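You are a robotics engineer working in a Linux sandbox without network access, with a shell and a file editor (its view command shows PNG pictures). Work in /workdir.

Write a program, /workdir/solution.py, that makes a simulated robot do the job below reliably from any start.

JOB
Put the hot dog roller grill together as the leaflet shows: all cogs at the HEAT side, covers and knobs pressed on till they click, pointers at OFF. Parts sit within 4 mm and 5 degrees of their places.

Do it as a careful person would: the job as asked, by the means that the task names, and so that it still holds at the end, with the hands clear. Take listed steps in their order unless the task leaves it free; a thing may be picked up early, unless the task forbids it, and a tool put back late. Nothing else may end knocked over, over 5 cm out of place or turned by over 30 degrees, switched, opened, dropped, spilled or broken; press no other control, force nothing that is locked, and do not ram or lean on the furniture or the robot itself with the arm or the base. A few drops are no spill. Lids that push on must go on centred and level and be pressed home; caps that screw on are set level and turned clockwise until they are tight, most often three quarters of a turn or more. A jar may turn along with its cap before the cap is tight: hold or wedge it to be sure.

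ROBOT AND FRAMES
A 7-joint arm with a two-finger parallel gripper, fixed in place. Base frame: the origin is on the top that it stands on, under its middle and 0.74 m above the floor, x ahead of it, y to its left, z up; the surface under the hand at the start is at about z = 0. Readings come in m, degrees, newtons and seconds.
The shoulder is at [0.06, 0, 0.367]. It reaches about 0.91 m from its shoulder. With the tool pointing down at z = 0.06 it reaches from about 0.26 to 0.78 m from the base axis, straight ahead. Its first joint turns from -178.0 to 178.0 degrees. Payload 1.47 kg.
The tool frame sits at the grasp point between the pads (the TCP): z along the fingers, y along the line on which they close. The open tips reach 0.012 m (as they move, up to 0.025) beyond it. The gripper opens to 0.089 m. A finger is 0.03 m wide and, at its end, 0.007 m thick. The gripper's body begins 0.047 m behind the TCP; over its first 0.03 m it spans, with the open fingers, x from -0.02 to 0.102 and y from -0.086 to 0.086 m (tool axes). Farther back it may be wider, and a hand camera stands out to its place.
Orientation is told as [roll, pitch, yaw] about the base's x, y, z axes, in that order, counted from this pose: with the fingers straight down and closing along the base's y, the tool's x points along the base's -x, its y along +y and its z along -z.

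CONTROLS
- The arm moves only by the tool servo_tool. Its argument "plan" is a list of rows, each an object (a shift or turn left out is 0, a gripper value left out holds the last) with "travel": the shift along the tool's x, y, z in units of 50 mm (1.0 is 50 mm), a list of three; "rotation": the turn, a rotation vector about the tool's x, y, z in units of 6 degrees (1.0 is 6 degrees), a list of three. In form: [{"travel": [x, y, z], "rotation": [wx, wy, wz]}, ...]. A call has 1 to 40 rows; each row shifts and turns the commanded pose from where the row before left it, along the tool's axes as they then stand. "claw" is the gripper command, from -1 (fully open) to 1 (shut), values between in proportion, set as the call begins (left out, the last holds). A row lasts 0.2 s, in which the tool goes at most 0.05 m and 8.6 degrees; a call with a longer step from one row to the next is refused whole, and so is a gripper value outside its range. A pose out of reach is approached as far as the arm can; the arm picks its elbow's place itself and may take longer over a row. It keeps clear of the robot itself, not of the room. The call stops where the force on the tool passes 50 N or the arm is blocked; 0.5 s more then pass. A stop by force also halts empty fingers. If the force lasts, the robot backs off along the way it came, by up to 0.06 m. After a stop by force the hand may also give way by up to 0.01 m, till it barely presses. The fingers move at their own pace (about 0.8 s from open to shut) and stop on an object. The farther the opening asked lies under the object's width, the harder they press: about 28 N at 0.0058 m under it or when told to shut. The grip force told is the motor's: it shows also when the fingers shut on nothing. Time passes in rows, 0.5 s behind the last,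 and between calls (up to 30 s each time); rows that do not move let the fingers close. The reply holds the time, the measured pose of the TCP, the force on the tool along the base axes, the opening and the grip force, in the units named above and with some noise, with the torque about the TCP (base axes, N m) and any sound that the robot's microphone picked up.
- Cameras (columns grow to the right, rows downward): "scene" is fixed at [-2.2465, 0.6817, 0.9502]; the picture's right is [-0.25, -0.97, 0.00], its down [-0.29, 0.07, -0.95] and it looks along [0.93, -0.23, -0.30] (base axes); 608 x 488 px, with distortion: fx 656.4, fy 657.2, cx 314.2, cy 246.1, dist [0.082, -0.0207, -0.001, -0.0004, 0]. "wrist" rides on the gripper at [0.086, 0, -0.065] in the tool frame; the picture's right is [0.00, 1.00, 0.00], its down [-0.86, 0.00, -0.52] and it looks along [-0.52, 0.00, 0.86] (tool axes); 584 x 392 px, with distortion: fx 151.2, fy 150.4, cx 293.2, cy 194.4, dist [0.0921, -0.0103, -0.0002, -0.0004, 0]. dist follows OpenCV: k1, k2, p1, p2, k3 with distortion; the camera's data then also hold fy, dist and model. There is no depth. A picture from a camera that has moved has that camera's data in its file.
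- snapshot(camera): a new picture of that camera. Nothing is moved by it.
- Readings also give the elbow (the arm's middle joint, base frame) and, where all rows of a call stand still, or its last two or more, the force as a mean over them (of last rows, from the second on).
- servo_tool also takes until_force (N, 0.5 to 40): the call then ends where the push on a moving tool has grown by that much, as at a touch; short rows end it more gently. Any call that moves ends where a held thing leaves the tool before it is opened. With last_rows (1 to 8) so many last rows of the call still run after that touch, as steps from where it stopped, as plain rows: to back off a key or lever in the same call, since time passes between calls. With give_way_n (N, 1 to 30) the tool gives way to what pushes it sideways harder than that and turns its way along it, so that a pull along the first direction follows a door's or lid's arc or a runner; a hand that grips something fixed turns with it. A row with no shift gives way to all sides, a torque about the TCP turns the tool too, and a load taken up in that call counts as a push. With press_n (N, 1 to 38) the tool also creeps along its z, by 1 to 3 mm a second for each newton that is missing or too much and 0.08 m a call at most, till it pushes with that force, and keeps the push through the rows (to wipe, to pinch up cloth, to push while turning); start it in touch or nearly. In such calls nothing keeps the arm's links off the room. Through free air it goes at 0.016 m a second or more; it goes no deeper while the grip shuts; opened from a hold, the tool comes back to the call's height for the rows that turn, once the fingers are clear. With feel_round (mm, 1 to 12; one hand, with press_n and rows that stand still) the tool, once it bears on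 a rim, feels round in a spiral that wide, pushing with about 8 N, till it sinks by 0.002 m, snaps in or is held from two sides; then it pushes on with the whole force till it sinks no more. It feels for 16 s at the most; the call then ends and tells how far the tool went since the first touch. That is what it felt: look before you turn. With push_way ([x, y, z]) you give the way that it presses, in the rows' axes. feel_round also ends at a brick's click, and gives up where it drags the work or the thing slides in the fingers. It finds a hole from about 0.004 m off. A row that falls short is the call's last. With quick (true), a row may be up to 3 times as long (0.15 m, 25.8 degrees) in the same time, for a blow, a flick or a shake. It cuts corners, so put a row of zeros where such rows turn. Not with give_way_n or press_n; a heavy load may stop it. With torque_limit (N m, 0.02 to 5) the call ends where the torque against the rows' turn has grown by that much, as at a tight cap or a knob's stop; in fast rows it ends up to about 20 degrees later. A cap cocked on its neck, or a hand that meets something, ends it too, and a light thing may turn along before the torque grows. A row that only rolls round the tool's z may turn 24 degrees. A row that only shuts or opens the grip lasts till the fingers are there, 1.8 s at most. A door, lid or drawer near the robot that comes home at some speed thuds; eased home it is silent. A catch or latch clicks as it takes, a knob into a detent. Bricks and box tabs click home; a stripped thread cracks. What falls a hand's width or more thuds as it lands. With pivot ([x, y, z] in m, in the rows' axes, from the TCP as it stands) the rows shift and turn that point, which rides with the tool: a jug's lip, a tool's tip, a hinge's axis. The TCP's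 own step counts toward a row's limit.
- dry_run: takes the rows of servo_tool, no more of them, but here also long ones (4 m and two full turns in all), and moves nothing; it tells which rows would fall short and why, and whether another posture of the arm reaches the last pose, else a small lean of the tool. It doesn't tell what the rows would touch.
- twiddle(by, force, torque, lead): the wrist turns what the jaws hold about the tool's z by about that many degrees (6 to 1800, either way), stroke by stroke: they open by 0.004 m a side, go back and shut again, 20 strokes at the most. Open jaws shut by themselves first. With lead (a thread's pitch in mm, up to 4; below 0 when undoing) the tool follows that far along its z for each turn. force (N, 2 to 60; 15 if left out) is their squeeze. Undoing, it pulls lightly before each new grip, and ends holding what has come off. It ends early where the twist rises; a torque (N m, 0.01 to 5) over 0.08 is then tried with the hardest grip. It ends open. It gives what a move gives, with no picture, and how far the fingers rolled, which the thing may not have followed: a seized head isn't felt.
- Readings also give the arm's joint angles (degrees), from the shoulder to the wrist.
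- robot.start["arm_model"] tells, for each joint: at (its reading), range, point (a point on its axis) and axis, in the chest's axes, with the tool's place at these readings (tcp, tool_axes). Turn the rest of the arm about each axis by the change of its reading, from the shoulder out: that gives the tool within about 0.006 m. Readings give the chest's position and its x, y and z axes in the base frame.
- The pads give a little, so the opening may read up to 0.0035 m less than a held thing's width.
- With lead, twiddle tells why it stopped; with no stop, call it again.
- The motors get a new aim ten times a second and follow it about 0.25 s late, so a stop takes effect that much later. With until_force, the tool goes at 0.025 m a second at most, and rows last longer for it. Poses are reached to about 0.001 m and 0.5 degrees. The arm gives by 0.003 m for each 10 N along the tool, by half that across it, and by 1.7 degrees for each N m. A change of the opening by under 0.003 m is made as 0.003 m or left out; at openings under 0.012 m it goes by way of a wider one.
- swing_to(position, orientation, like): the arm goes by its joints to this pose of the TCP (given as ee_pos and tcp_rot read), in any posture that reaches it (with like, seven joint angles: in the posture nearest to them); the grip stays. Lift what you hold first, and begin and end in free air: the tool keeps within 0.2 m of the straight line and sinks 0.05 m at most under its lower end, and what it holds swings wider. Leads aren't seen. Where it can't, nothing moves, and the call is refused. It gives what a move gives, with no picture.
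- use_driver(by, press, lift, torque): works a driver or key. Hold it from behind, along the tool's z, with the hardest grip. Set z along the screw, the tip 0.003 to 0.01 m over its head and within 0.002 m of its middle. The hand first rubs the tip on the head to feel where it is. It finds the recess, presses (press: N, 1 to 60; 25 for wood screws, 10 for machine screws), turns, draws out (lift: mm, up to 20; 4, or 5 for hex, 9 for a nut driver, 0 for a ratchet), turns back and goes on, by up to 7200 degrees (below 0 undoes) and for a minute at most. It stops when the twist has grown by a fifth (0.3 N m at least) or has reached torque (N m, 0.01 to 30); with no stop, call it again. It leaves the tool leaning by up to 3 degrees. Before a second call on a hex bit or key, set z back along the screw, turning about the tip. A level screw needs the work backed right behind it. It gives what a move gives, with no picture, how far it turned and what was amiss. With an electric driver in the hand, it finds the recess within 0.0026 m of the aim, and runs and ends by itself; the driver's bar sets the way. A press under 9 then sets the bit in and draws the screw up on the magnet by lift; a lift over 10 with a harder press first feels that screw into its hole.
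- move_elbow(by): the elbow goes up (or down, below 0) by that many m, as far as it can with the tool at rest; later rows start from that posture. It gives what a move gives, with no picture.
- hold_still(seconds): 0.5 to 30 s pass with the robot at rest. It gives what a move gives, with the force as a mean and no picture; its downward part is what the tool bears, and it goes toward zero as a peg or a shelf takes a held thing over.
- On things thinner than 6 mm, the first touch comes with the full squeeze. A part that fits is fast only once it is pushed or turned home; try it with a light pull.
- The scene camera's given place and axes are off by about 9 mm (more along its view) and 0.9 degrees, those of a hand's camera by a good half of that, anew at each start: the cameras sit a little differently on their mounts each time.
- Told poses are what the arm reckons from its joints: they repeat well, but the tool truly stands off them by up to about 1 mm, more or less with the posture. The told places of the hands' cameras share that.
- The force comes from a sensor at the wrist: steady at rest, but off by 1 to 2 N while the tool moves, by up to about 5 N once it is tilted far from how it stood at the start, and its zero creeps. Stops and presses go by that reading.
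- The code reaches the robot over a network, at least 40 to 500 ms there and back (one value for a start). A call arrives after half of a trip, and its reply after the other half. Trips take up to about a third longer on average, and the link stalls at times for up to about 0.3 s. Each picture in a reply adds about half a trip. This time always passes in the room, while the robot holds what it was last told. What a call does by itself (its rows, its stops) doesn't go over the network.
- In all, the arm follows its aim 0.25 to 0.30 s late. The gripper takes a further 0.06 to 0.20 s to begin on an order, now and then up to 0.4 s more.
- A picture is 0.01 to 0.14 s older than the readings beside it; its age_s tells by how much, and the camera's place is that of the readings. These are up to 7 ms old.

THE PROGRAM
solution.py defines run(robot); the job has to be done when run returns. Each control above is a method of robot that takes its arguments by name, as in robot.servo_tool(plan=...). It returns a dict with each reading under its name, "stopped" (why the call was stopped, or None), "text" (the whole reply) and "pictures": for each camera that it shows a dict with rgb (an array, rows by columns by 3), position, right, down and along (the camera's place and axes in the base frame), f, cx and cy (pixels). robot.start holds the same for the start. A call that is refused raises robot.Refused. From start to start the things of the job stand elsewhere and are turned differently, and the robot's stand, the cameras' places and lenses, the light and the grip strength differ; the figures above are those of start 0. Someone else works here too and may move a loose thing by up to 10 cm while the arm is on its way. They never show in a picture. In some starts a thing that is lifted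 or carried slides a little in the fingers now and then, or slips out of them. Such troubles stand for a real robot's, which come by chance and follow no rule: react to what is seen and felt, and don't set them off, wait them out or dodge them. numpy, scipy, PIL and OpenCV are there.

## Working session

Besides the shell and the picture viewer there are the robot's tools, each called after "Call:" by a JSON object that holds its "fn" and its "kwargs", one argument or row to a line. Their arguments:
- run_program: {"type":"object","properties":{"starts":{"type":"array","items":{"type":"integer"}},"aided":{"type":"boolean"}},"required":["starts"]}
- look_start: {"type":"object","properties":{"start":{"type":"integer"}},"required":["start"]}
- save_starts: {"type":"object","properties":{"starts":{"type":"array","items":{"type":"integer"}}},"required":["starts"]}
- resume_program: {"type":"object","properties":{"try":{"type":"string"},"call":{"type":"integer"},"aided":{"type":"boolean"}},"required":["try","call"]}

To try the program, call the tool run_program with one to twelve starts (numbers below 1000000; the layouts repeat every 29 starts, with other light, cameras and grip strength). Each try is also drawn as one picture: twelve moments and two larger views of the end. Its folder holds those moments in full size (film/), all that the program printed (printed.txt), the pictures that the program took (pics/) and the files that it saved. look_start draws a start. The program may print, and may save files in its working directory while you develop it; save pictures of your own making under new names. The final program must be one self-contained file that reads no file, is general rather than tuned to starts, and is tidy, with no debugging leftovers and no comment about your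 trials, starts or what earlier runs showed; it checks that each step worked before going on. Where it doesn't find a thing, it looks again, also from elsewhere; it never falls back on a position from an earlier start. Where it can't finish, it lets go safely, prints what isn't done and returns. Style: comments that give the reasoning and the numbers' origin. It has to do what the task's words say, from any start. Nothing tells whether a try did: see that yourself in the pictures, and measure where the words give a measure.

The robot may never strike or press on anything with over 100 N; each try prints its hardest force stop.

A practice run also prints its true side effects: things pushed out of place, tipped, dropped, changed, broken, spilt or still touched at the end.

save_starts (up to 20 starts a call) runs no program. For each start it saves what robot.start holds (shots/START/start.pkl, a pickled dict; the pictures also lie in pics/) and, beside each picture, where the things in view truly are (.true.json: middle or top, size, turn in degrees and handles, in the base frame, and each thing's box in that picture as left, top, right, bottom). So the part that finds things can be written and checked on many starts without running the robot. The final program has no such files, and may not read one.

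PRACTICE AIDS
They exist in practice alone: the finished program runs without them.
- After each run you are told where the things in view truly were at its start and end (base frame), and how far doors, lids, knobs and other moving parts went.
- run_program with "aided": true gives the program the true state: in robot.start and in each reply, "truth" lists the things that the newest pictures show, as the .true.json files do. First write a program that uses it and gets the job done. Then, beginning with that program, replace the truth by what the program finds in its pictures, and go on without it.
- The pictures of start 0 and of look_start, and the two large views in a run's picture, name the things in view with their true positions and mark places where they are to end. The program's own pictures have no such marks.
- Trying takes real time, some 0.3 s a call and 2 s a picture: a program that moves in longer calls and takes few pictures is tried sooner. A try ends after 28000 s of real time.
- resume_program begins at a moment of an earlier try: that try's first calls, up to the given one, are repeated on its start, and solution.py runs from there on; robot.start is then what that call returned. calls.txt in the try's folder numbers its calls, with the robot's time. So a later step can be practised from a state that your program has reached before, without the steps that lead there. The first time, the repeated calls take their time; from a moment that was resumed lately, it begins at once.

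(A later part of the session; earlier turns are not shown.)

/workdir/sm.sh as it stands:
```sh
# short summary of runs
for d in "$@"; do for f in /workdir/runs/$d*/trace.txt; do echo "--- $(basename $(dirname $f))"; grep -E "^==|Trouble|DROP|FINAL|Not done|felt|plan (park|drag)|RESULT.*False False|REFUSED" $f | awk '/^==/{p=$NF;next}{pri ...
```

```bash
cd /workdir; cat src/g_job.py
```

```text
# ---------------------------------------------------------------- the job

# The leaflet's steps in their order, with each part's pose on the grill.
STEPS = ([(PAN, frame(0, 0.03, 0.05))]
         + [(ROLLER, frame(0.0004, y * MM, 0.086)) for y in (102, 66, 30, -6, -42)]
         + [(COVER, frame(x, 0.03, 0.1, 90)) for x in (-0.12, 0.12)]
         + [(KNOB, frame(x, -0.108, 0.0504, 90)) for x in (-0.085, 0.085)])


class Job:
    def __init__(self, robot):
        self.arm = Arm(robot)
        self.room = None
        self.held = None        # (kind, its pose in the tool's frame)
        self.view = None        # the latest one
        self.focus = None       # where to look first if something goes wrong
        self.lost = None        # where a part was lost last
        self.surveys = 0

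    @property
    def wanted(self):
        """The kinds of the parts that aren't in yet."""
        return [kind for kind, _ in STEPS[len(self.room.placed) if self.room else 0:]]

    def missing(self, kind):
        return len(self.room.lying(kind)) < self.wanted.count(kind)

    # ------------------------------------------------------------ looking

    def look(self):
        self.view = self.arm.look()
        return self.view

    def look_from(self, pose):
        """A view from high up, before the room is known."""
        self.arm.glide(pose)
        self.arm.servo(pose)
        return self.look()

    def begin(self, attempt):
        """Find the grill, calibrate the camera on it, and map the table."""
        arm = self.arm
        arm.mount[:] = np.eye(4)
        arm.servo(at_height(arm.aim, 0.4))
        views = [self.look_from(hand_pose(0.36, polar(arm.aim)[1] + (0, 40, -40)[attempt], 0.4, 0, 10))]
        bearing = polar(spot_grill(views))[1] + 8 * attempt
        views += [self.look_from(hand_pose(0.42, bearing + turn, 0.36, 0, 20)) for turn in (45, -45, 0)]
        grill, share = find_grill(views[-1], spot_grill(views), 60, range(0, 360, 30))
        print('first', share)  # DEV
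        if share > 0.55:
            r, bearing = polar(grill)
            close = [self.look_from(hand_pose(max(r, 0.28), bearing, 0.24, roll)) for roll in (-100, 0, 100)]
            grill, share = calibrate(close, views, grill)
            print('grill', grill[:2, 3].round(4), round(heading(grill[:, 0]), 1), round(share, 2), (arm.mount[:3, 3] / MM).round(1), Rotation.from_matrix(arm.mount[:3, :3]).as_rotvec(degrees=True).round(2))  # DEV
            _pk.dump((grill, arm.mount), open('cal.pkl', 'wb'))  # DEV
        if share < 0.7:
            raise Trouble('the grill is not to be seen')
        self.room = Room(views + close, grill)
        self.room.take_stock(views + close, self.wanted)

    def survey(self, around=None, fallen=False):
        """Look over the table in reach, or round a pose, from other places each time. A fallen
        part is also looked for on top of other things."""
        room = self.room
        points = np.dstack([room.ground.points[..., :2], room.heights()])[::8, ::8].reshape(-1, 3)
        middle, reach = (SHOULDER, 0.86) if around is None else (around[:3, 3], 0.2)
        points = points[(distance(points, *room.table) < 0)
                        & (np.linalg.norm((points - middle)[:, :2], axis=1) < reach)]
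        self.surveys += 1
        poses = vantages(room, self.view, points, *((0.28, 6) if around is None else (0.22, 4)), self.surveys)
        print('  survey', around is None, [tuple(float(x) for x in stance(T)[[0, 1, 3]].round(2)) for T in poses])  # DEV
        views = []
        for pose in poses:
            self.travel(pose)
            views.append(self.look())
        kind, goal = STEPS[len(room.placed)]
        strays = room.stray(views, kind, goal, middle) if fallen and self.missing(kind) else ()
        room.take_stock(views, self.wanted, middle, reach + 0.1, strays)

    def refind_grill(self):
        """It stands loose, so it may have been moved."""
        room = self.room
        r, bearing = polar(room.grill)
        self.travel(hand_pose(max(r, 0.28), bearing, 0.28))
        view, screens = self.look(), room.fitted()
        grill, share = fit([view], grill_edges, room.grill, (3, 3, 0, 0, 0, 1), (4, 3, 2), screens)
        print('  refind grill', ((inv(room.grill) @ grill)[:3, 3] / MM).round(1), round(share, 2))  # DEV
        if share < 0.8:
            found, better = find_grill(view, room.grill, 110, (-30, 0, 30))
            if better > share + 0.1:
                grill = fit([view], grill_edges, at_height(found, 0), (5, 5, 0, 0, 0, 1))[0]
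        if np.any(np.greater(apart(grill, room.grill), (0.002, 0.7))):
            room.grill = grill

    def local_grill(self, view):
        """The grill as a close view shows it; a part in that view shares its errors."""
        room = self.room
        screens = room.fitted() + ([(view.tool @ self.held[1], self.held[0].bulk)] if self.held else [])
        grill, share = fit([view], grill_edges, room.grill, (1, 1, 0.5, 0, 0, 0.2), screens=screens)
        shown = sum(len(P) for _, P, _ in visible_edges(view, grill_edges, room.grill, screens))
        print('  local grill', ((inv(room.grill) @ grill)[:3, 3] / MM).round(1), round(heading((inv(room.grill) @ grill)[:, 0]), 2), round(share, 2), shown)  # DEV
        if shown > 40 and share < 0.45:
            raise Trouble('the grill is not where it was')
        return grill

    def refind(self, kind, pose, views):
        """Settle a loose part on close views; whoever else works here may have moved it."""
        plain = on_table(kind, pose)
        screens = self.room.screens() if plain else []
        found, share = locate(kind, views, pose, screens)
        print('  refind', ((inv(pose) @ found)[:3, 3] / MM).round(1), round(heading((inv(pose) @ found)[:, 0]), 1), round(found[2, 2], 1), round(share, 2), self.err(kind, found))  # DEV
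        if share > (kind.likely - 0.1 if plain else 0.7):
            pose[:] = kind.refine(found, views, screens)
        elif plain:
            self.give_up(pose)
        return share

    def give_up(self, pose):
        self.room.forget(pose)
        self.room.mirages.append(pose)
        raise Trouble('it is not where it was seen')

    def measure_grip(self, view):
        """See how the part sits in the fingers, in which it may slide."""
        kind, grip = self.held
        pose, share = kind.in_hand(view, view.tool @ grip, self.room.screens() + self.room.fitted())
        new = inv(view.tool) @ pose
        print('  grip', ((new[:3, 3] - grip[:3, 3]) / MM).round(1), Rotation.from_matrix(new[:3, :3] @ grip[:3, :3].T).as_rotvec(degrees=True).round(1), round(share, 2), self.err(kind, pose, view.tool))  # DEV
        if share > 0.4:
            self.held = kind, new

    # ------------------------------------------------------------ moving

    def load(self, sag=True):
        """Points through what the hand holds, in the tool's frame."""
        if not self.held:
            return np.zeros((0, 3))
        kind, grip = self.held
        return apply(grip, filled(kind.bulk - np.outer([sag, 0], [0, 0, kind.sag]), 0.02))

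    def way_out(self, points):
        """Where to go up from; what lies under the stand's plate is drawn out first."""
        start = self.arm.aim
        ways = [(0, start)]
        for yaw, length in itertools.product(range(0, 360, 45), (0.02, 0.05)):
            way = frame(yaw=heading(start[:, 0]) + yaw)[:3, 0]
            ways.append((3 + 30 * length, shifted(start, way * length)))
        best, least = start, np.inf
        for cost, T in sorted(ways, key=first):
            if cost < least:
                poses = np.vstack([sweep(start, T)[1:], sweep(T, aloft(T))])
                cost += min(strains(aloft(T))[self.arm.flipped], 20) + crowding(self.room, poses, points, 0.008)
                if cost < least:
                    best, least = T, cost
        return best

    def travel(self, target):
        """Go to a pose, in the posture that suits it; a change of posture counts 1."""
        arm = self.arm
        costs = strains(target)
        if costs[not arm.flipped] + 1 < costs[arm.flipped]:
            points = np.vstack([hand_points(round(arm.gap, 3)), self.load(), [[0, 0, TIP]]])
            self.go(best_gate(self.room, arm.aim if arm.flipped else target, points))
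            arm.flip_wrist()
        self.go(target)

    def go(self, target):
        """Leave and arrive upright. Low down, the last stretch ends at a touch."""
        arm, room = self.arm, self.room
        hand = hand_points(round(arm.gap, 3))
        start = self.way_out(np.vstack([hand, self.load(sag=False)]))
        if start is not arm.aim:
            print('  draw out', ((start - arm.aim)[:3, 3] / MM).round())  # DEV
            arm.servo(start, 0.01)
        # The tips stand 8 mm beyond the hand's points.
        points = np.vstack([hand, self.load(), [[0, 0, TIP]]])
        routes = list(high_routes(start, target))
        if self.held and not arm.flipped:
            routes += low_routes(room, start, target, points, self.load())
        way = best_route(room, routes, points, arm.flipped)
        if self.held: print('  route', way and [(float(round(polar(T)[0], 2)), round(polar(T)[1]), round(T[2, 3] / MM)) for T in way])  # DEV
        for pose in way:
            distance, angle = apart(arm.aim, pose)
            if angle > 1 or np.hypot(*(pose - arm.aim)[:2, 3]) > 0.005:
                arm.glide(pose)
            elif distance > 0.0005:
                arm.servo(pose, 0.02 if self.held else 0.03)
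        arm.servo(target, **({'step': 0.005, 'until_force': 8} if arm.aim[2, 3] > target[2, 3] + 0.002 else {}))
        if np.any(np.greater(apart(arm.tool, target), (0.005, 2))):
            raise Trouble('the arm met something')

    def touch(self, target, depth=0.006):
        """Bring the shut fingers down onto something that should be at a tool pose, or at most
        some depth lower. Returns how much higher it is; the pads and the arm give by 1 mm."""
        self.arm.servo(raised(target, -depth), 0.002, until_force=3)
        return self.arm.tool[2, 3] - target[2, 3] + 0.001

    # ------------------------------------------------------------ picking

    def sound(self, pose):
        """Feel how high a roller under the hand lies. In the cradle it looks much as it does
        on the table, 10 mm lower."""
        arm, over = self.arm, self.arm.aim
        along = np.clip((over - pose)[:2, 3] @ pose[:2, 0], -0.07, 0.07)
        target = fingertip(over, apply(pose, [along, 0, 0]) + [0, 0, ROLLER.top])
        arm.fingers(0)
        arm.servo(raised(target, 0.025))
        high = self.touch(target, 0.018)
        arm.servo(over)
        print('  sounded', round(high / MM, 1), self.err(ROLLER, raised(pose, high)))  # DEV
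        if high < -0.015:
            self.give_up(pose)
        pose[2, 3] += high

    def approach(self, kind, pose, plan, again=True):
        """Go over a part and see exactly how it lies. Returns the move that plan makes of that."""
        arm = self.arm
        self.focus = pose
        self.travel(raised(pose @ plan(pose).grasp, 0.1))
        views = [self.look()]
        share = self.refind(kind, pose, views)
        if kind is ROLLER:
            self.sound(pose)
        move = plan(pose)
        print('  plan', move.how, _f(stance(pose @ move.grasp), 2), _f(stance((self.room.grill if move.how == 'fit' else BASE) @ move.end @ move.grasp), 2))  # DEV
        arm.fingers(0 if move.how == 'drag' else kind.opening)
        if np.any(np.greater(apart(arm.aim, raised(pose @ move.grasp, 0.1)), (0.03, 20))):
            self.travel(raised(pose @ move.grasp, 0.1))
        arm.servo(raised(pose @ move.grasp, 0.035))
        before = pose.copy()
        # If it has been moved since the first view, only half of the edges agree.
        moved_on = self.refind(kind, pose, [self.look()] + views) < 0.65 * share
        turned = apart(before, pose)[1] > 25
        if again and (moved_on or turned):
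            return self.approach(kind, pose, plan, again=False)
        if turned:
            raise Trouble('it is not clear how it lies')
        arm.servo(raised(pose @ move.grasp, 0.03))
        return move

    def take(self, kind, pose, grasp):
        arm, room = self.arm, self.room
        target = pose @ grasp
        room.forget(pose)
        room.note_support(kind, pose)
        room.failures.append(target)
        arm.servo(target, 0.005, until_force=5)
        if apart(arm.tool, target)[0] > 0.003:
            raise Trouble('the fingers met something')
        arm.fingers(0)
        if abs(arm.gap - kind.span(grasp)) > 0.003:
            room.mirages.append(pose)
            arm.fingers(kind.opening)
            raise Trouble('the fingers missed it')
        room.failures.pop()
        arm.width = kind.span(grasp)
        # The fingers have centred the part between them.
        self.held = kind, inv(grasp) @ frame(z=target[2, 3] - arm.tool[2, 3])
        arm.servo(raised(arm.aim, 0.02), 0.005)
        self.measure_grip(self.look())

    def drag(self, pose, move):
        """4 N let the pads' rubber take a part along."""
        arm = self.arm
        self.room.failures.append(pose @ move.grasp)    # for the case that it stays put
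        self.touch(pose @ move.grasp)
        arm.servo(shifted(arm.aim, (move.end - pose)[:3, 3]), 0.006,
                  press_n=4, push_way=arm.down, give_way_n=10)
        arm.servo(raised(arm.aim, 0.045))
        pose[:] = move.end

    # ------------------------------------------------------------ putting in

    def let_go(self):
        self.arm.fingers(self.held[0].release)
        self.held = None
        self.arm.servo(raised(self.arm.aim, 0.045), 0.01)

    def park(self, spot):
        """Set the held part down on the table."""
        kind, grip = self.held
        self.focus = spot
        # Should the way there fail, the next try takes another spot.
        self.room.failures.append(spot @ inv(grip))
        self.travel(raised(spot @ inv(grip), 0.035))
        self.room.failures.pop()
        self.arm.servo(raised(spot @ inv(grip), -0.012), 0.002, until_force=4)
        self.let_go()
        self.room.loose.append((kind, spot))

    def flip(self, spot):
        """Turn the held cover over."""
        up, down = somersault(spot)
        for pose in up:
            self.arm.servo(pose, 0.02)
        for pose in down:
            self.arm.servo(pose, 0.006)
        self.let_go()
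        self.room.loose.append((COVER, spot))

    def lower_in(self, end):
        """Lower the held part onto its place."""
        arm, room = self.arm, self.room
        kind = self.held[0]

        def place(grill):
            return grill @ end @ inv(self.held[1])

        self.focus = room.grill
        self.travel(raised(place(room.grill), kind.hover + 0.003))
        # A roller has the least play, 3 mm along its axis.
        for shift in (0, 1.2, -1.2):
            if shift:
                arm.servo(raised(place(room.grill), kind.hover + 0.003))
            view = self.look()
            self.measure_grip(view)
            grill = self.local_grill(view)
            target = shifted(place(grill), (grill @ end)[:3, 0] * shift * MM)
            arm.servo(raised(target, kind.hover))
            arm.clicked = False
            arm.servo(raised(target, -0.005), 0.002, until_force=6, give_way_n=2)
            print('  touch at', ((inv(grill) @ arm.tool - inv(grill) @ target)[:3, 3] / MM).round(1), round(apart(arm.tool, target)[1], 1))  # DEV
            if arm.tool[2, 3] - target[2, 3] < kind.seated:
                return
        room.failures.append(target)
        raise Trouble('it does not go in')

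    def press_home(self, forces):
        for force in forces:
            if not self.arm.clicked:
                self.arm.press(force)

    def feel(self, kind, goal, ways):
        """Press on a part's top with the shut fingers. Returns how much too high it is."""
        arm, room = self.arm, self.room
        top = apply(room.grill @ goal, [0, 0, kind.top])
        target = min((fingertip(room.grill @ end @ grasp, top) for _, grasp, end in ways),
                     key=lambda T: stand(room, T, 0))
        arm.fingers(0)
        self.travel(raised(target, 0.025))
        high = self.touch(target)
        if kind.clicks and high < 0.004:
            self.press_home((18, 26, 34))
        arm.servo(raised(arm.aim, 0.03))
        if abs(high) > 0.0015 or kind.clicks: print('  felt', round(high / MM, 1), arm.clicked)  # DEV
        return high

    def inspect(self, kind, goal):
        """A part's place on the grill and its pose there, as seen from above the spot where it
        was let go or else from two others."""
        room = self.room
        marks = apply(room.grill @ goal, corners(kind.bulk))
        for vantage in [aloft(self.arm.aim)] + vantages(room, self.view, marks, 0.19, 2, self.surveys):
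            try:
                self.travel(vantage)
            except Trouble:
                continue
            place = self.local_grill(self.look()) @ goal
            pose = kind.as_fitted(self.view, place, room.fitted())
            if pose is not None:
                return place, pose
        raise Trouble('it is not in its place')

    def put_in(self, goal, end, ways):
        kind = self.held[0]
        self.lower_in(end)
        if kind.clicks:
            # Knobs click by 18 N and covers by 24; from 28 on they slide in the fingers.
            self.press_home((14, 20, 26))
        self.let_go()
        self.check(kind, goal, ways)

    def check(self, kind, goal, ways):
        """Tick off a part that is right in its place. One that isn't counts as loose again."""
        arm, room = self.arm, self.room
        place, pose = self.inspect(kind, goal)
        print('  RESULT', kind.name, arm.clicked, ((inv(place) @ pose)[:3, 3] / MM).round(1), round(heading((inv(place) @ pose)[:, 0]), 1), self.err(kind, room.grill @ goal))  # DEV
        good = down = np.all(np.less(apart(pose, place), (0.003, 3.8)))
        if good and kind.clicks and not arm.clicked:
            down = abs(self.feel(kind, goal, ways)) < 0.003
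            good = arm.clicked
        elif good and kind is ROLLER:
            # An axle may hang on a block, 14 mm up.
            good = abs(self.feel(kind, goal, ways)) < 0.003
        if good:
            room.placed.append((kind, goal))
            arm.clicked = False
            return
        room.loose.append((kind, pose))
        if kind is COVER and down:
            # A cover that has fallen onto its back looks the same, but does not click.
            self.turn_over(pose)

    # ------------------------------------------------------------ the steps

    def set_aside(self):
        kind, grip = self.held
        for spot in free_spots(self.room, kind, self.arm.tool @ grip):
            if stand(self.room, raised(spot, 0.01) @ inv(grip), kind.release) < 8:
                return self.park(spot)
        raise Trouble('there is no room to set it down')

    def recover(self, kind):
        """Get the hand free and up, and look until all parts of a kind are accounted for."""
        arm, room = self.arm, self.room
        at_grill = fallen = self.focus is room.grill
        if self.held and arm.width:
            self.set_aside()
        elif self.held:
            _drop(self)  # DEV
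            self.focus = self.lost = frame(*kind.middle(arm.tool @ self.held[1]))
            self.held, fallen = None, True
            arm.fingers(0)
        if at_grill:
            self.refind_grill()
        last = room.grill if self.lost is None else self.lost
        for around, fallen in ((self.focus, fallen), (None, False), (last, True)):
            self.survey(around, fallen and around is not None)
            if not self.missing(kind):
                break

    def handle(self, kind, pose, plan):
        """Make the move that plan has for a part; for 'fit', as far as taking it."""
        move = self.approach(kind, pose, plan)
        if move.how == 'drag':
            self.drag(pose, move)
        else:
            self.take(kind, pose, move.grasp)
        if move.how == 'park':
            self.park(move.end)
        elif move.how == 'flip':
            self.flip(move.end)
        return move

    def turn_over(self, pose):
        for _ in range(3):
            move = self.handle(COVER, pose, functools.partial(way_over, self.room))
            pose = move.end
            if move.how == 'flip':
                break

    def step(self):
        """One move toward fitting the next part."""
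        room, self.focus = self.room, None
        kind, goal = STEPS[len(room.placed)]
        ways = ways_in(room, kind, goal)
        if not ways:
            raise Trouble('the hand cannot get to its place')
        if not room.lying(kind):
            raise Trouble('it is not to be seen')
        # One that lies on the grill or on top of others is in the way, so it goes first.
        pose = min(room.lying(kind), key=lambda T: (-max(kind.middle(T)[2], 0.026),
                                                    best_way(room, kind, T, ways)[0]))
        move = self.handle(kind, pose, functools.partial(next_move, room, kind, ways=ways))
        if move.how == 'fit':
            self.put_in(goal, move.end, ways)

    def work(self):
        """Go through the steps; a part is given up after 12 moves that didn't fit it."""
        troubled, tries = False, collections.Counter()
        while self.wanted and tries[len(self.wanted)] < (12 if self.room else 3):
            kind = self.wanted[0]
            tries[len(self.wanted)] += 1
            print('==', kind.name, 11 - len(self.wanted))  # DEV
            try:
                if not self.room:
                    self.begin(tries[len(STEPS)] - 1)
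                elif troubled:
                    self.recover(kind)
                troubled = False
                self.step()
            except (Trouble, self.arm.robot.Refused) as trouble:
                print(f'Trouble with the {kind.name}: {trouble}.')
                troubled = True

    def retire(self):
        """Let go of what is held, and lift the hand clear."""
        arm = self.arm
        with contextlib.suppress(Trouble, arm.robot.Refused):
            if self.held and arm.width:
                self.set_aside()
        with contextlib.suppress(Trouble, arm.robot.Refused):
            if self.held and arm.width:
                arm.servo(at_height(arm.aim, 0.02), 0.005, until_force=4)
                self.let_go()
            self.held = None
            if self.room:
                r, bearing = polar(arm.aim)
                self.travel(hand_pose(np.clip(r, 0.3, 0.55), bearing, 0.24))

    def err(self, kind, pose, axes=None):  # DEV
        return _err(self.arm.robot, kind, pose, axes)  # DEV


def run(robot):
    job = Job(robot)
    job.work()
    job.retire()
    if job.wanted:
        print('Not done:', ', '.join(kind.name for kind in job.wanted))
    if job.room:  # DEV
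        job.travel(hand_pose(max(polar(job.room.grill)[0], 0.3), polar(job.room.grill)[1], 0.24))  # DEV
        _final(job)  # DEV
```

Call:
{"fn": "run_program", "kwargs": {
  "starts": [151,164,178,186,150,136,146,153,158,162,167,171],
  "aided": true
}}

```text
start 151: the program ran to its end; ended at 764 s after 406 calls; force stops 0; side effects: none; picture: runs/046_start151/film.png
truly, at the start (base frame, m): roller grill middle [0.286, 0.023, 0.055], turned -84.0 degrees; drip pan middle [0.139, -0.254, 0.009], turned -102.0 degrees; roller middle [0.294, 0.409, 0.024], turned 2.0 degrees; roller middle [0.296, 0.361, 0.024], turned -178.0 degrees; roller middle [0.298, 0.315, 0.024], turned 2.0 degrees; roller middle [0.3, 0.268, 0.024], turned 2.0 degrees; roller middle [0.302, 0.22, 0.024], turned -178.0 degrees; bearing cover middle [0.322, -0.25, 0.008], turned -26.0 degrees; bearing cover middle [0.453, -0.322, 0.008], turned 23.0 degrees; drying cradle middle [0.298, 0.314, 0.012], turned -88.0 degrees; grill leaflet middle [0.58, 0.074, 0.133], turned -86.0 degrees
truly, at the end (base frame, m): roller grill middle [0.286, 0.023, 0.055], turned -84.0 degrees; drip pan middle [0.316, 0.025, 0.059], turned -84.0 degrees; roller middle [0.388, 0.035, 0.086], turned -84.0 degrees; roller middle [0.352, 0.029, 0.086], turned -84.0 degrees; roller middle [0.316, 0.026, 0.086], turned -84.0 degrees; roller middle [0.28, 0.023, 0.086], turned -84.0 degrees; roller middle [0.244, 0.018, 0.086], turned -84.0 degrees; bearing cover middle [0.329, -0.093, 0.108], turned 97.0 degrees; control knob middle [0.169, 0.095, 0.06], turned -83.0 degrees; bearing cover middle [0.302, 0.146, 0.108], turned 97.0 degrees; control knob middle [0.188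, -0.074, 0.06], turned -83.0 degrees; grill leaflet middle [0.58, 0.074, 0.133], turned -86.0 degrees; drying cradle middle [0.298, 0.312, 0.012], turned -88.0 degrees

start 164: the program ran to its end; ended at 665 s after 384 calls; force stops 0; side effects: none; picture: runs/046_start164/film.png
truly, at the start (base frame, m): roller grill middle [0.313, 0.115, 0.055], turned -90.0 degrees; drip pan middle [0.275, -0.184, 0.009], turned -90.0 degrees; roller middle [0.212, 0.507, 0.024], turned 7.0 degrees; roller middle [0.218, 0.459, 0.024], turned -173.0 degrees; roller middle [0.223, 0.413, 0.024], turned 7.0 degrees; roller middle [0.228, 0.367, 0.024], turned 7.0 degrees; roller middle [0.234, 0.319, 0.024], turned -173.0 degrees; bearing cover middle [0.412, -0.19, 0.008], turned -2.0 degrees; control knob middle [0.121, -0.266, 0.01], turned 133.0 degrees; bearing cover middle [0.492, -0.2, 0.008], turned 0.0 degrees; control knob middle [0.29, -0.317, 0.01], turned -36.0 degrees; grill leaflet middle [0.598, 0.136, 0.133], turned -89.0 degrees
truly, at the end (base frame, m): roller grill middle [0.313, 0.115, 0.055], turned -90.0 degrees; drip pan middle [0.343, 0.116, 0.059], turned 0.0 degrees; roller middle [0.415, 0.116, 0.086], turned -90.0 degrees; roller middle [0.379, 0.115, 0.086], turned -90.0 degrees; roller middle [0.343, 0.117, 0.086], turned -90.0 degrees; roller middle [0.307, 0.116, 0.086], turned -90.0 degrees; roller middle [0.271, 0.114, 0.086], turned -90.0 degrees; bearing cover middle [0.342, 0.235, 0.108], turned 91.0 degrees; control knob middle [0.204, 0.2, 0.06], turned -89.0 degrees; bearing cover middle [0.343, -0.005, 0.108], turned 90.0 degrees; control knob middle [0.205, 0.03, 0.06], turned -90.0 degrees; grill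 leaflet middle [0.598, 0.136, 0.133], turned -89.0 degrees; drying cradle middle [0.223, 0.415, 0.012], turned -84.0 degrees

start 178: the program ran to its end; ended at 639 s after 394 calls; force stops 0; side effects: none; picture: runs/046_start178/film.png
truly, at the start (base frame, m): roller grill middle [0.284, 0.113, 0.055], turned -95.0 degrees; drip pan middle [0.215, -0.16, 0.009], turned 27.0 degrees; roller middle [0.327, 0.523, 0.024], turned -23.0 degrees; roller middle [0.308, 0.479, 0.024], turned 157.0 degrees; roller middle [0.29, 0.437, 0.024], turned -23.0 degrees; roller middle [0.272, 0.393, 0.024], turned -23.0 degrees; roller middle [0.254, 0.349, 0.024], turned 157.0 degrees; bearing cover middle [0.381, -0.2, 0.008], turned 1.0 degrees; control knob middle [0.217, -0.333, 0.01], turned -112.0 degrees; bearing cover middle [0.529, -0.216, 0.008], turned -156.0 degrees; control knob middle [0.341, -0.388, 0.01], turned -117.0 degrees; grill leaflet middle [0.568, 0.13, 0.133], turned -97.0 degrees; drying cradle middle [0.29, 0.436, 0.012], turned -113.0 degrees
truly, at the end (base frame, m): roller grill middle [0.284, 0.113, 0.055], turned -95.0 degrees; drip pan middle [0.314, 0.111, 0.059], turned 85.0 degrees; roller middle [0.314, 0.109, 0.086], turned -95.0 degrees; roller middle [0.278, 0.112, 0.086], turned -95.0 degrees; roller middle [0.242, 0.116, 0.086], turned -95.0 degrees; roller middle [0.35, 0.107, 0.086], turned -95.0 degrees; roller middle [0.386, 0.103, 0.086], turned -95.0 degrees; bearing cover middle [0.303, -0.01, 0.108], turned 85.0 degrees; control knob middle [0.169, 0.038, 0.06], turned -96.0 degrees; bearing cover middle [0.325, 0.229, 0.108], turned -95.0 degrees; control knob middle [0.184, 0.207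, 0.06], turned -96.0 degrees; grill leaflet middle [0.568, 0.13, 0.133], turned -97.0 degrees; drying cradle middle [0.292, 0.44, 0.012], turned -112.0 degrees

start 186: the program ran to its end; ended at 868 s after 445 calls; force stops 0; side effects: none; picture: runs/046_start186/film.png
truly, at the start (base frame, m): roller grill middle [0.28, 0.117, 0.055], turned -91.0 degrees; drip pan middle [0.2, -0.135, 0.009], turned 97.0 degrees; roller middle [0.226, 0.512, 0.024], turned 8.0 degrees; roller middle [0.233, 0.464, 0.024], turned -172.0 degrees; roller middle [0.239, 0.419, 0.024], turned 8.0 degrees; roller middle [0.246, 0.372, 0.024], turned 8.0 degrees; roller middle [0.253, 0.325, 0.024], turned -172.0 degrees; bearing cover middle [0.367, -0.14, 0.008], turned -17.0 degrees; control knob middle [0.103, -0.264, 0.01], turned -101.0 degrees; bearing cover middle [0.54, -0.243, 0.008], turned 93.0 degrees; control knob middle [0.285, -0.297, 0.01], turned -163.0 degrees
truly, at the end (base frame, m): roller grill middle [0.28, 0.117, 0.055], turned -91.0 degrees; drip pan middle [0.311, 0.118, 0.059], turned 179.0 degrees; roller middle [0.382, 0.116, 0.086], turned -91.0 degrees; roller middle [0.346, 0.115, 0.086], turned -91.0 degrees; roller middle [0.31, 0.118, 0.086], turned -91.0 degrees; roller middle [0.274, 0.119, 0.086], turned -91.0 degrees; roller middle [0.237, 0.118, 0.086], turned -91.0 degrees; bearing cover middle [0.313, 0.237, 0.108], turned 89.0 degrees; control knob middle [0.17, 0.035, 0.06], turned -91.0 degrees; bearing cover middle [0.307, -0.003, 0.108], turned -91.0 degrees; control knob middle [0.174, 0.205, 0.06], turned -92.0 degrees; grill leaflet middle [0.559, 0.241, 0.133], turned -90.0 degrees; drying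 cradle middle [0.24, 0.413, 0.012], turned -82.0 degrees

start 150: the program ran to its end; ended at 1998 s after 988 calls; force stops 0; side effects: none; picture: runs/046_start150/film.png
truly, at the start (base frame, m): roller grill middle [0.31, -0.095, 0.055], turned -87.0 degrees; drip pan middle [0.27, -0.34, 0.009], turned -90.0 degrees; roller middle [0.215, 0.339, 0.024], turned 16.0 degrees; roller middle [0.228, 0.293, 0.024], turned -164.0 degrees; roller middle [0.241, 0.248, 0.024], turned 16.0 degrees; roller middle [0.254, 0.203, 0.024], turned 16.0 degrees; roller middle [0.267, 0.157, 0.024], turned -164.0 degrees; bearing cover middle [0.395, -0.373, 0.008], turned 2.0 degrees; bearing cover middle [0.487, -0.409, 0.008], turned 21.0 degrees; control knob middle [0.331, -0.508, 0.01], turned -144.0 degrees; drying cradle middle [0.241, 0.248, 0.012], turned -74.0 degrees; grill leaflet middle [0.592, -0.08, 0.133], turned -90.0 degrees
truly, at the end (base frame, m): roller grill middle [0.31, -0.095, 0.055], turned -87.0 degrees; drip pan middle [0.341, -0.095, 0.059], turned 93.0 degrees; roller middle [0.413, -0.09, 0.086], turned -87.0 degrees; roller middle [0.34, -0.094, 0.086], turned -87.0 degrees; roller middle [0.305, -0.096, 0.086], turned -87.0 degrees; roller middle [0.268, -0.098, 0.086], turned -87.0 degrees; roller middle [0.377, -0.093, 0.086], turned -87.0 degrees; bearing cover middle [0.346, -0.214, 0.108], turned 93.0 degrees; control knob middle [0.206, -0.186, 0.06], turned -87.0 degrees; bearing cover middle [0.334, 0.026, 0.108], turned 93.0 degrees; control knob middle [0.198, -0.016, 0.06], turned -87.0 degrees; grill leaflet middle [0.592, -0.08, 0.133], turned -90.0 degrees; drying cradle middle [0.241,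 0.248, 0.012], turned -75.0 degrees

start 136: the program ran to its end; ended at 1027 s after 470 calls; force stops 3, the hardest at 57 N; side effects: none; picture: runs/046_start136/film.png
truly, at the start (base frame, m): roller grill middle [0.354, 0.02, 0.055], turned -38.0 degrees; drip pan middle [0.544, -0.162, 0.009], turned -52.0 degrees; roller middle [0.086, 0.374, 0.024], turned 48.0 degrees; roller middle [0.122, 0.342, 0.024], turned -132.0 degrees; roller middle [0.156, 0.311, 0.024], turned 48.0 degrees; roller middle [0.19, 0.279, 0.024], turned 48.0 degrees; roller middle [0.226, 0.247, 0.024], turned -132.0 degrees; bearing cover middle [0.646, -0.083, 0.008], turned 45.0 degrees; control knob middle [0.66, -0.387, 0.01], turned -170.0 degrees; bearing cover middle [0.752, -0.074, 0.008], turned 37.0 degrees; control knob middle [0.698, -0.282, 0.01], turned -83.0 degrees
truly, at the end (base frame, m): roller grill middle [0.354, 0.019, 0.055], turned -38.0 degrees; drip pan middle [0.373, 0.042, 0.059], turned -38.0 degrees; roller middle [0.329, -0.013, 0.086], turned -38.0 degrees; roller middle [0.352, 0.014, 0.086], turned -38.0 degrees; roller middle [0.374, 0.043, 0.086], turned -38.0 degrees; roller middle [0.396, 0.071, 0.086], turned -38.0 degrees; roller middle [0.418, 0.099, 0.086], turned -38.0 degrees; bearing cover middle [0.279, 0.117, 0.108], turned 141.0 degrees; control knob middle [0.354, -0.118, 0.06], turned -39.0 degrees; bearing cover middle [0.467, -0.032, 0.108], turned -38.0 degrees; control knob middle [0.221, -0.013, 0.06], turned -39.0 degrees; grill leaflet middle [0.563, 0.252, 0.133], turned -45.0 degrees; drying cradle middle [0.156, 0.31, 0.012], turned -42.0 degrees

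start 146: the program ran to its end; ended at 763 s after 415 calls; force stops 0; side effects: none; picture: runs/046_start146/film.png
truly, at the start (base frame, m): roller grill middle [0.27, -0.219, 0.055], turned -86.0 degrees; drip pan middle [0.166, -0.487, 0.009], turned -120.0 degrees; roller middle [0.292, 0.185, 0.024], turned -14.0 degrees; roller middle [0.281, 0.138, 0.024], turned 166.0 degrees; roller middle [0.27, 0.093, 0.024], turned -14.0 degrees; roller middle [0.259, 0.048, 0.024], turned -14.0 degrees; roller middle [0.248, 0.001, 0.024], turned 166.0 degrees; bearing cover middle [0.361, -0.506, 0.008], turned -3.0 degrees; bearing cover middle [0.433, -0.532, 0.008], turned -6.0 degrees; control knob middle [0.387, -0.692, 0.01], turned -138.0 degrees; grill leaflet middle [0.537, -0.183, 0.133], turned -91.0 degrees
truly, at the end (base frame, m): roller grill middle [0.27, -0.219, 0.055], turned -86.0 degrees; drip pan middle [0.3, -0.218, 0.059], turned -86.0 degrees; roller middle [0.372, -0.213, 0.086], turned -86.0 degrees; roller middle [0.264, -0.221, 0.086], turned -86.0 degrees; roller middle [0.3, -0.218, 0.086], turned -86.0 degrees; roller middle [0.336, -0.216, 0.086], turned -86.0 degrees; roller middle [0.228, -0.223, 0.086], turned -87.0 degrees; bearing cover middle [0.292, -0.098, 0.108], turned 94.0 degrees; control knob middle [0.157, -0.141, 0.06], turned -86.0 degrees; bearing cover middle [0.308, -0.337, 0.108], turned 94.0 degrees; control knob middle [0.168, -0.311, 0.06], turned -85.0 degrees; grill leaflet middle [0.537, -0.183, 0.133], turned -91.0 degrees; drying cradle middle [0.27, 0.095, 0.012], turned -103.0 degrees

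start 153: the program ran to its end; ended at 734 s after 413 calls; force stops 3, the hardest at 50 N; side effects: none; picture: runs/046_start153/film.png
truly, at the start (base frame, m): roller grill middle [0.302, -0.177, 0.055], turned -92.0 degrees; drip pan middle [0.176, -0.446, 0.009], turned -91.0 degrees; roller middle [0.264, 0.229, 0.024], turned 21.0 degrees; roller middle [0.282, 0.184, 0.024], turned -159.0 degrees; roller middle [0.298, 0.141, 0.024], turned 21.0 degrees; roller middle [0.316, 0.097, 0.024], turned 21.0 degrees; roller middle [0.333, 0.053, 0.024], turned -159.0 degrees; bearing cover middle [0.316, -0.451, 0.008], turned 12.0 degrees; control knob middle [0.374, -0.686, 0.01], turned 94.0 degrees; bearing cover middle [0.496, -0.494, 0.008], turned 69.0 degrees; control knob middle [0.204, -0.588, 0.01], turned 9.0 degrees
truly, at the end (base frame, m): roller grill middle [0.302, -0.177, 0.055], turned -92.0 degrees; drip pan middle [0.332, -0.179, 0.059], turned -91.0 degrees; roller middle [0.261, -0.176, 0.086], turned -91.0 degrees; roller middle [0.368, -0.18, 0.086], turned -91.0 degrees; roller middle [0.404, -0.181, 0.086], turned -91.0 degrees; roller middle [0.332, -0.178, 0.086], turned -91.0 degrees; roller middle [0.297, -0.178, 0.086], turned -92.0 degrees; bearing cover middle [0.336, -0.058, 0.108], turned 89.0 degrees; control knob middle [0.192, -0.259, 0.06], turned -92.0 degrees; bearing cover middle [0.329, -0.298, 0.108], turned 89.0 degrees; control knob middle [0.196, -0.09, 0.06], turned -91.0 degrees; grill leaflet middle [0.568, -0.165, 0.133], turned -90.0 degrees; drying cradle middle [0.299, 0.141, 0.012], turned -69.0 degrees

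start 158: the program ran to its end; ended at 855 s after 466 calls; force stops 0; side effects: none; picture: runs/046_start158/film.png
truly, at the start (base frame, m): roller grill middle [0.317, 0.138, 0.055], turned -94.0 degrees; drip pan middle [0.202, -0.17, 0.009], turned -104.0 degrees; roller middle [0.194, 0.519, 0.024], turned 7.0 degrees; roller middle [0.199, 0.471, 0.024], turned -173.0 degrees; roller middle [0.205, 0.426, 0.024], turned 7.0 degrees; roller middle [0.21, 0.379, 0.024], turned 7.0 degrees; roller middle [0.216, 0.331, 0.024], turned -173.0 degrees; bearing cover middle [0.421, -0.196, 0.008], turned 14.0 degrees; control knob middle [0.208, -0.329, 0.01], turned -147.0 degrees; bearing cover middle [0.536, -0.189, 0.008], turned -167.0 degrees; control knob middle [0.277, -0.323, 0.01], turned 119.0 degrees; grill leaflet middle [0.582, 0.159, 0.133], turned -89.0 degrees; drying cradle middle [0.205, 0.425, 0.012], turned -83.0 degrees
truly, at the end (base frame, m): roller grill middle [0.317, 0.138, 0.055], turned -94.0 degrees; drip pan middle [0.348, 0.136, 0.059], turned 86.0 degrees; roller middle [0.42, 0.133, 0.086], turned -94.0 degrees; roller middle [0.311, 0.139, 0.086], turned -94.0 degrees; roller middle [0.275, 0.14, 0.086], turned -94.0 degrees; roller middle [0.348, 0.137, 0.086], turned -94.0 degrees; roller middle [0.383, 0.134, 0.086], turned -94.0 degrees; bearing cover middle [0.355, 0.256, 0.108], turned 87.0 degrees; control knob middle [0.204, 0.06, 0.06], turned -94.0 degrees; bearing cover middle [0.34, 0.017, 0.108], turned -93.0 degrees; control knob middle [0.215, 0.23, 0.06], turned -94.0 degrees; grill leaflet middle [0.582, 0.159, 0.133], turned -89.0 degrees; drying cradle middle [0.205, 0.425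, 0.012], turned -83.0 degrees

start 162: the program ran to its end; ended at 718 s after 410 calls; force stops 0; side effects: none; picture: runs/046_start162/film.png
truly, at the start (base frame, m): roller grill middle [0.32, 0.034, 0.055], turned -94.0 degrees; drip pan middle [0.178, -0.25, 0.009], turned -86.0 degrees; roller middle [0.239, 0.415, 0.024], turned -3.0 degrees; roller middle [0.237, 0.367, 0.024], turned 177.0 degrees; roller middle [0.234, 0.321, 0.024], turned -3.0 degrees; roller middle [0.232, 0.274, 0.024], turned -3.0 degrees; roller middle [0.229, 0.226, 0.024], turned 177.0 degrees; bearing cover middle [0.397, -0.297, 0.008], turned -7.0 degrees; control knob middle [0.041, -0.311, 0.01], turned -56.0 degrees; bearing cover middle [0.462, -0.265, 0.008], turned 0.0 degrees; control knob middle [0.269, -0.417, 0.01], turned 97.0 degrees; drying cradle middle [0.234, 0.321, 0.012], turned -93.0 degrees
truly, at the end (base frame, m): roller grill middle [0.32, 0.034, 0.055], turned -94.0 degrees; drip pan middle [0.351, 0.033, 0.059], turned 86.0 degrees; roller middle [0.423, 0.027, 0.086], turned -94.0 degrees; roller middle [0.387, 0.028, 0.086], turned -94.0 degrees; roller middle [0.35, 0.032, 0.086], turned -94.0 degrees; roller middle [0.315, 0.035, 0.086], turned -94.0 degrees; roller middle [0.278, 0.038, 0.086], turned -94.0 degrees; bearing cover middle [0.359, 0.152, 0.108], turned 86.0 degrees; control knob middle [0.207, -0.043, 0.06], turned -94.0 degrees; bearing cover middle [0.342, -0.088, 0.108], turned 86.0 degrees; control knob middle [0.219, 0.126, 0.06], turned -94.0 degrees; grill leaflet middle [0.597, 0.011, 0.133], turned -89.0 degrees; drying cradle middle [0.234, 0.32, 0.012], turned -93.0 degrees

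start 167: the program ran to its end; ended at 854 s after 418 calls; force stops 3, the hardest at 62 N; side effects: none; picture: runs/046_start167/film.png
truly, at the start (base frame, m): roller grill middle [0.312, -0.165, 0.055], turned -88.0 degrees; drip pan middle [0.067, -0.426, 0.009], turned -162.0 degrees; roller middle [0.374, 0.313, 0.014], turned -12.0 degrees; roller middle [0.322, 0.154, 0.024], turned 180.0 degrees; roller middle [0.322, 0.108, 0.024], turned 0.0 degrees; roller middle [0.322, 0.061, 0.024], turned 0.0 degrees; roller middle [0.322, 0.013, 0.024], turned 180.0 degrees; bearing cover middle [0.346, -0.457, 0.008], turned -13.0 degrees; control knob middle [0.261, -0.59, 0.01], turned -34.0 degrees; bearing cover middle [0.543, -0.52, 0.008], turned -12.0 degrees; control knob middle [0.233, -0.523, 0.01], turned 38.0 degrees; grill leaflet middle [0.567, -0.175, 0.133], turned -90.0 degrees
truly, at the end (base frame, m): roller grill middle [0.312, -0.165, 0.055], turned -88.0 degrees; drip pan middle [0.342, -0.166, 0.059], turned -178.0 degrees; roller middle [0.414, -0.163, 0.086], turned -88.0 degrees; roller middle [0.306, -0.167, 0.086], turned -88.0 degrees; roller middle [0.342, -0.165, 0.086], turned -88.0 degrees; roller middle [0.378, -0.163, 0.086], turned -88.0 degrees; roller middle [0.27, -0.168, 0.086], turned -88.0 degrees; bearing cover middle [0.338, -0.045, 0.108], turned 92.0 degrees; control knob middle [0.201, -0.084, 0.06], turned -88.0 degrees; bearing cover middle [0.345, -0.285, 0.108], turned 91.0 degrees; control knob middle [0.206, -0.253, 0.06], turned -89.0 degrees; grill leaflet middle [0.567, -0.175, 0.133], turned -90.0 degrees; drying cradle middle [0.322, 0.111, 0.012], turned -90.0 degrees

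start 171: the program ran to its end; ended at 766 s after 430 calls; force stops 0; side effects: none; picture: runs/046_start171/film.png
truly, at the start (base frame, m): roller grill middle [0.276, -0.19, 0.055], turned -84.0 degrees; drip pan middle [0.126, -0.464, 0.009], turned -6.0 degrees; roller middle [0.384, 0.245, 0.024], turned -18.0 degrees; roller middle [0.369, 0.199, 0.024], turned 162.0 degrees; roller middle [0.355, 0.156, 0.024], turned -18.0 degrees; roller middle [0.341, 0.111, 0.024], turned -18.0 degrees; roller middle [0.326, 0.065, 0.024], turned 162.0 degrees; bearing cover middle [0.332, -0.507, 0.008], turned 1.0 degrees; control knob middle [0.162, -0.667, 0.01], turned 0.0 degrees; bearing cover middle [0.427, -0.47, 0.008], turned -26.0 degrees; control knob middle [0.399, -0.675, 0.01], turned -7.0 degrees; grill leaflet middle [0.599, -0.212, 0.133], turned -89.0 degrees
truly, at the end (base frame, m): roller grill middle [0.276, -0.19, 0.055], turned -84.0 degrees; drip pan middle [0.306, -0.187, 0.059], turned 6.0 degrees; roller middle [0.271, -0.192, 0.086], turned -84.0 degrees; roller middle [0.234, -0.193, 0.086], turned -84.0 degrees; roller middle [0.306, -0.188, 0.086], turned -84.0 degrees; roller middle [0.342, -0.183, 0.086], turned -84.0 degrees; roller middle [0.378, -0.18, 0.086], turned -84.0 degrees; bearing cover middle [0.293, -0.067, 0.108], turned 96.0 degrees; control knob middle [0.159, -0.117, 0.06], turned -84.0 degrees; bearing cover middle [0.319, -0.306, 0.108], turned 96.0 degrees; control knob middle [0.178, -0.286, 0.06], turned -84.0 degrees; grill leaflet middle [0.599, -0.212, 0.133], turned -89.0 degrees; drying cradle middle [0.355, 0.154, 0.012], turned -108.0 degrees
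```

```bash
cd /workdir; sh sm.sh 046
```

```text
--- 046_start136
[6] roller: the fingers cannot get at it.
[6]   #245 swing_to REFUSED it found no way there; nothing moved
[6] roller: the arm fell short.
[10] FINAL ok 1/0 1/0 1/0 1/0 1/0 1/0 1/-1 1/0 1/-1 1/-1
--- 046_start146
[1] drip pan: it is not where it was seen.
[10] FINAL ok 1/0 1/0 1/0 1/0 1/0 1/-1 1/0 0/0 1/0 1/1
--- 046_start150
[1] drip pan: it slipped out of the fingers.
[1]   DROPPED drip pan from [269 -339 75] grill frame [242 -53 75] [([0.274, -0.342, 0.009], -89.0, 0, [0.0, 0.018])]
[1] drip pan: it slipped out of the fingers.
[1]   DROPPED drip pan from [274 -340 75] grill frame [243 -49 75] [([0.273, -0.341, 0.009], -90.0, 0, [0.0, 0.018])]
[1] drip pan: it slipped out of the fingers.
[1]   DROPPED drip pan from [272 -340 20] grill frame [242 -51 20] [([0.271, -0.34, 0.009], -89.0, 0, [0.0, 0.018])]
[3] roller: it slipped out of the fingers.
[3]   DROPPED roller from [311 227 68] grill frame [-322 17 68] [([0.287, 0.236, 0.034], -162.0, 124, [0.006, 0.063]), ([0.255, 0.201, 0.024], 16.0, 3, [0.007, 0.04])]
[3]   plan park [0.34 44.75 0.06 26.49 2.01 -0.94] [0.44 28.20 0.03 118.20 0.00 0.00]
      2 [3] roller: the fingers met something.
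[3]   plan park [0.31 47.59 0.06 -150.03 0.48 -0.12] [0.51 36.47 0.03 -53.53 0.00 0.00]
[3] roller: the fingers met something.
[3]   plan park [0.35 44.60 0.06 26.98 -6.92 3.59] [0.43 23.46 0.03 143.46 8.03 5.95]
[3] roller: the fingers met something.
[4] roller: the fingers met something.
[4]   plan park [0.32 51.31 0.04 35.99 -11.02 1.80] [0.51 36.97 0.03 -52.59 -2.07 -10.98]
[4] roller: the fingers met something.
[4]   plan park [0.34 45.46 0.06 31.27 0.29 -0.03] [0.49 33.47 0.03 123.47 0.00 0.00]
[9] control knob: it slipped out of the fingers.
[9]   DROPPED control knob from [212 -407 55] grill frame [306 -114 55] [([0.189, -0.391, 0.015], 47.0, 95, [-0.005, 0.036]), ([0.331, -0.508, 0.01], -144.0, 0, [0.0, 0.02])]
[10]   plan park [0.41 -71.78 0.03 -46.41 -0.00 0.00] [0.49 -75.00 0.03 0.00 55.00 0.00]
[10] FINAL ok 2/0 1/0 2/0 0/0 1/0 0/0 1/0 1/0 1/0 1/0
--- 046_start151
[10] FINAL BAD 1/0 2/0 1/0 0/0 1/0 0/0 1/1 1/1 ? ?
--- 046_start153
[6] roller: it is not to be seen.
[10] FINAL ok 1/1 0/1 0/1 0/1 1/0 1/1 0/1 1/1 2/1 1/0
--- 046_start158
[10] control knob: it is not to be seen.
[10]   #343 swing_to REFUSED it found no way there; nothing moved
[10]   #345 swing_to REFUSED it found no way there; nothing moved
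[10]   #392 swing_to REFUSED it found no way there; nothing moved
[10] control knob: it found no way there; nothing moved.
[10] FINAL ok 1/0 3/0 1/0 2/0 1/0 1/0 0/1 2/1 1/0 1/0
--- 046_start162
[1] drip pan: it is not to be seen.
[10] FINAL ok 2/0 1/0 2/0 1/0 1/0 1/0 1/0 0/0 1/0 1/0
--- 046_start164
[10] FINAL ok 1/0 1/0 0/0 2/0 1/0 1/0 1/1 0/0 1/1 0/0
--- 046_start167
[1] drip pan: it is not where it was seen.
[10] FINAL ok 2/0 1/0 0/0 1/0 1/0 1/0 1/0 2/-1 0/0 1/-1
--- 046_start171
[9] control knob: it is not where it was seen.
[10]   plan park [0.75 -63.33 0.03 -0.20 20.00 0.07] [0.65 -64.26 0.03 80.74 3.22 -19.74]
[10] FINAL ok 0/0 1/0 1/0 1/0 1/0 2/0 1/0 1/0 1/0 1/0
--- 046_start178
[10] FINAL ok 1/0 1/0 0/0 1/0 1/0 0/0 1/0 1/0 0/-1 0/-1
--- 046_start186
[2] roller: it slipped out of the fingers.
[2]   DROPPED roller from [226 512 45] grill frame [-393 -64 45] [([0.227, 0.511, 0.023], 8.0, 11, [0.004, 0.042]), ([0.233, 0.464, 0.024], -172.0, 3, [0.007, 0.04])]
[7] bearing cover: it is not where it was seen.
[10] FINAL ok 2/0 1/0 0/0 2/0 2/0 1/0 1/0 1/0 1/-1 1/0
```

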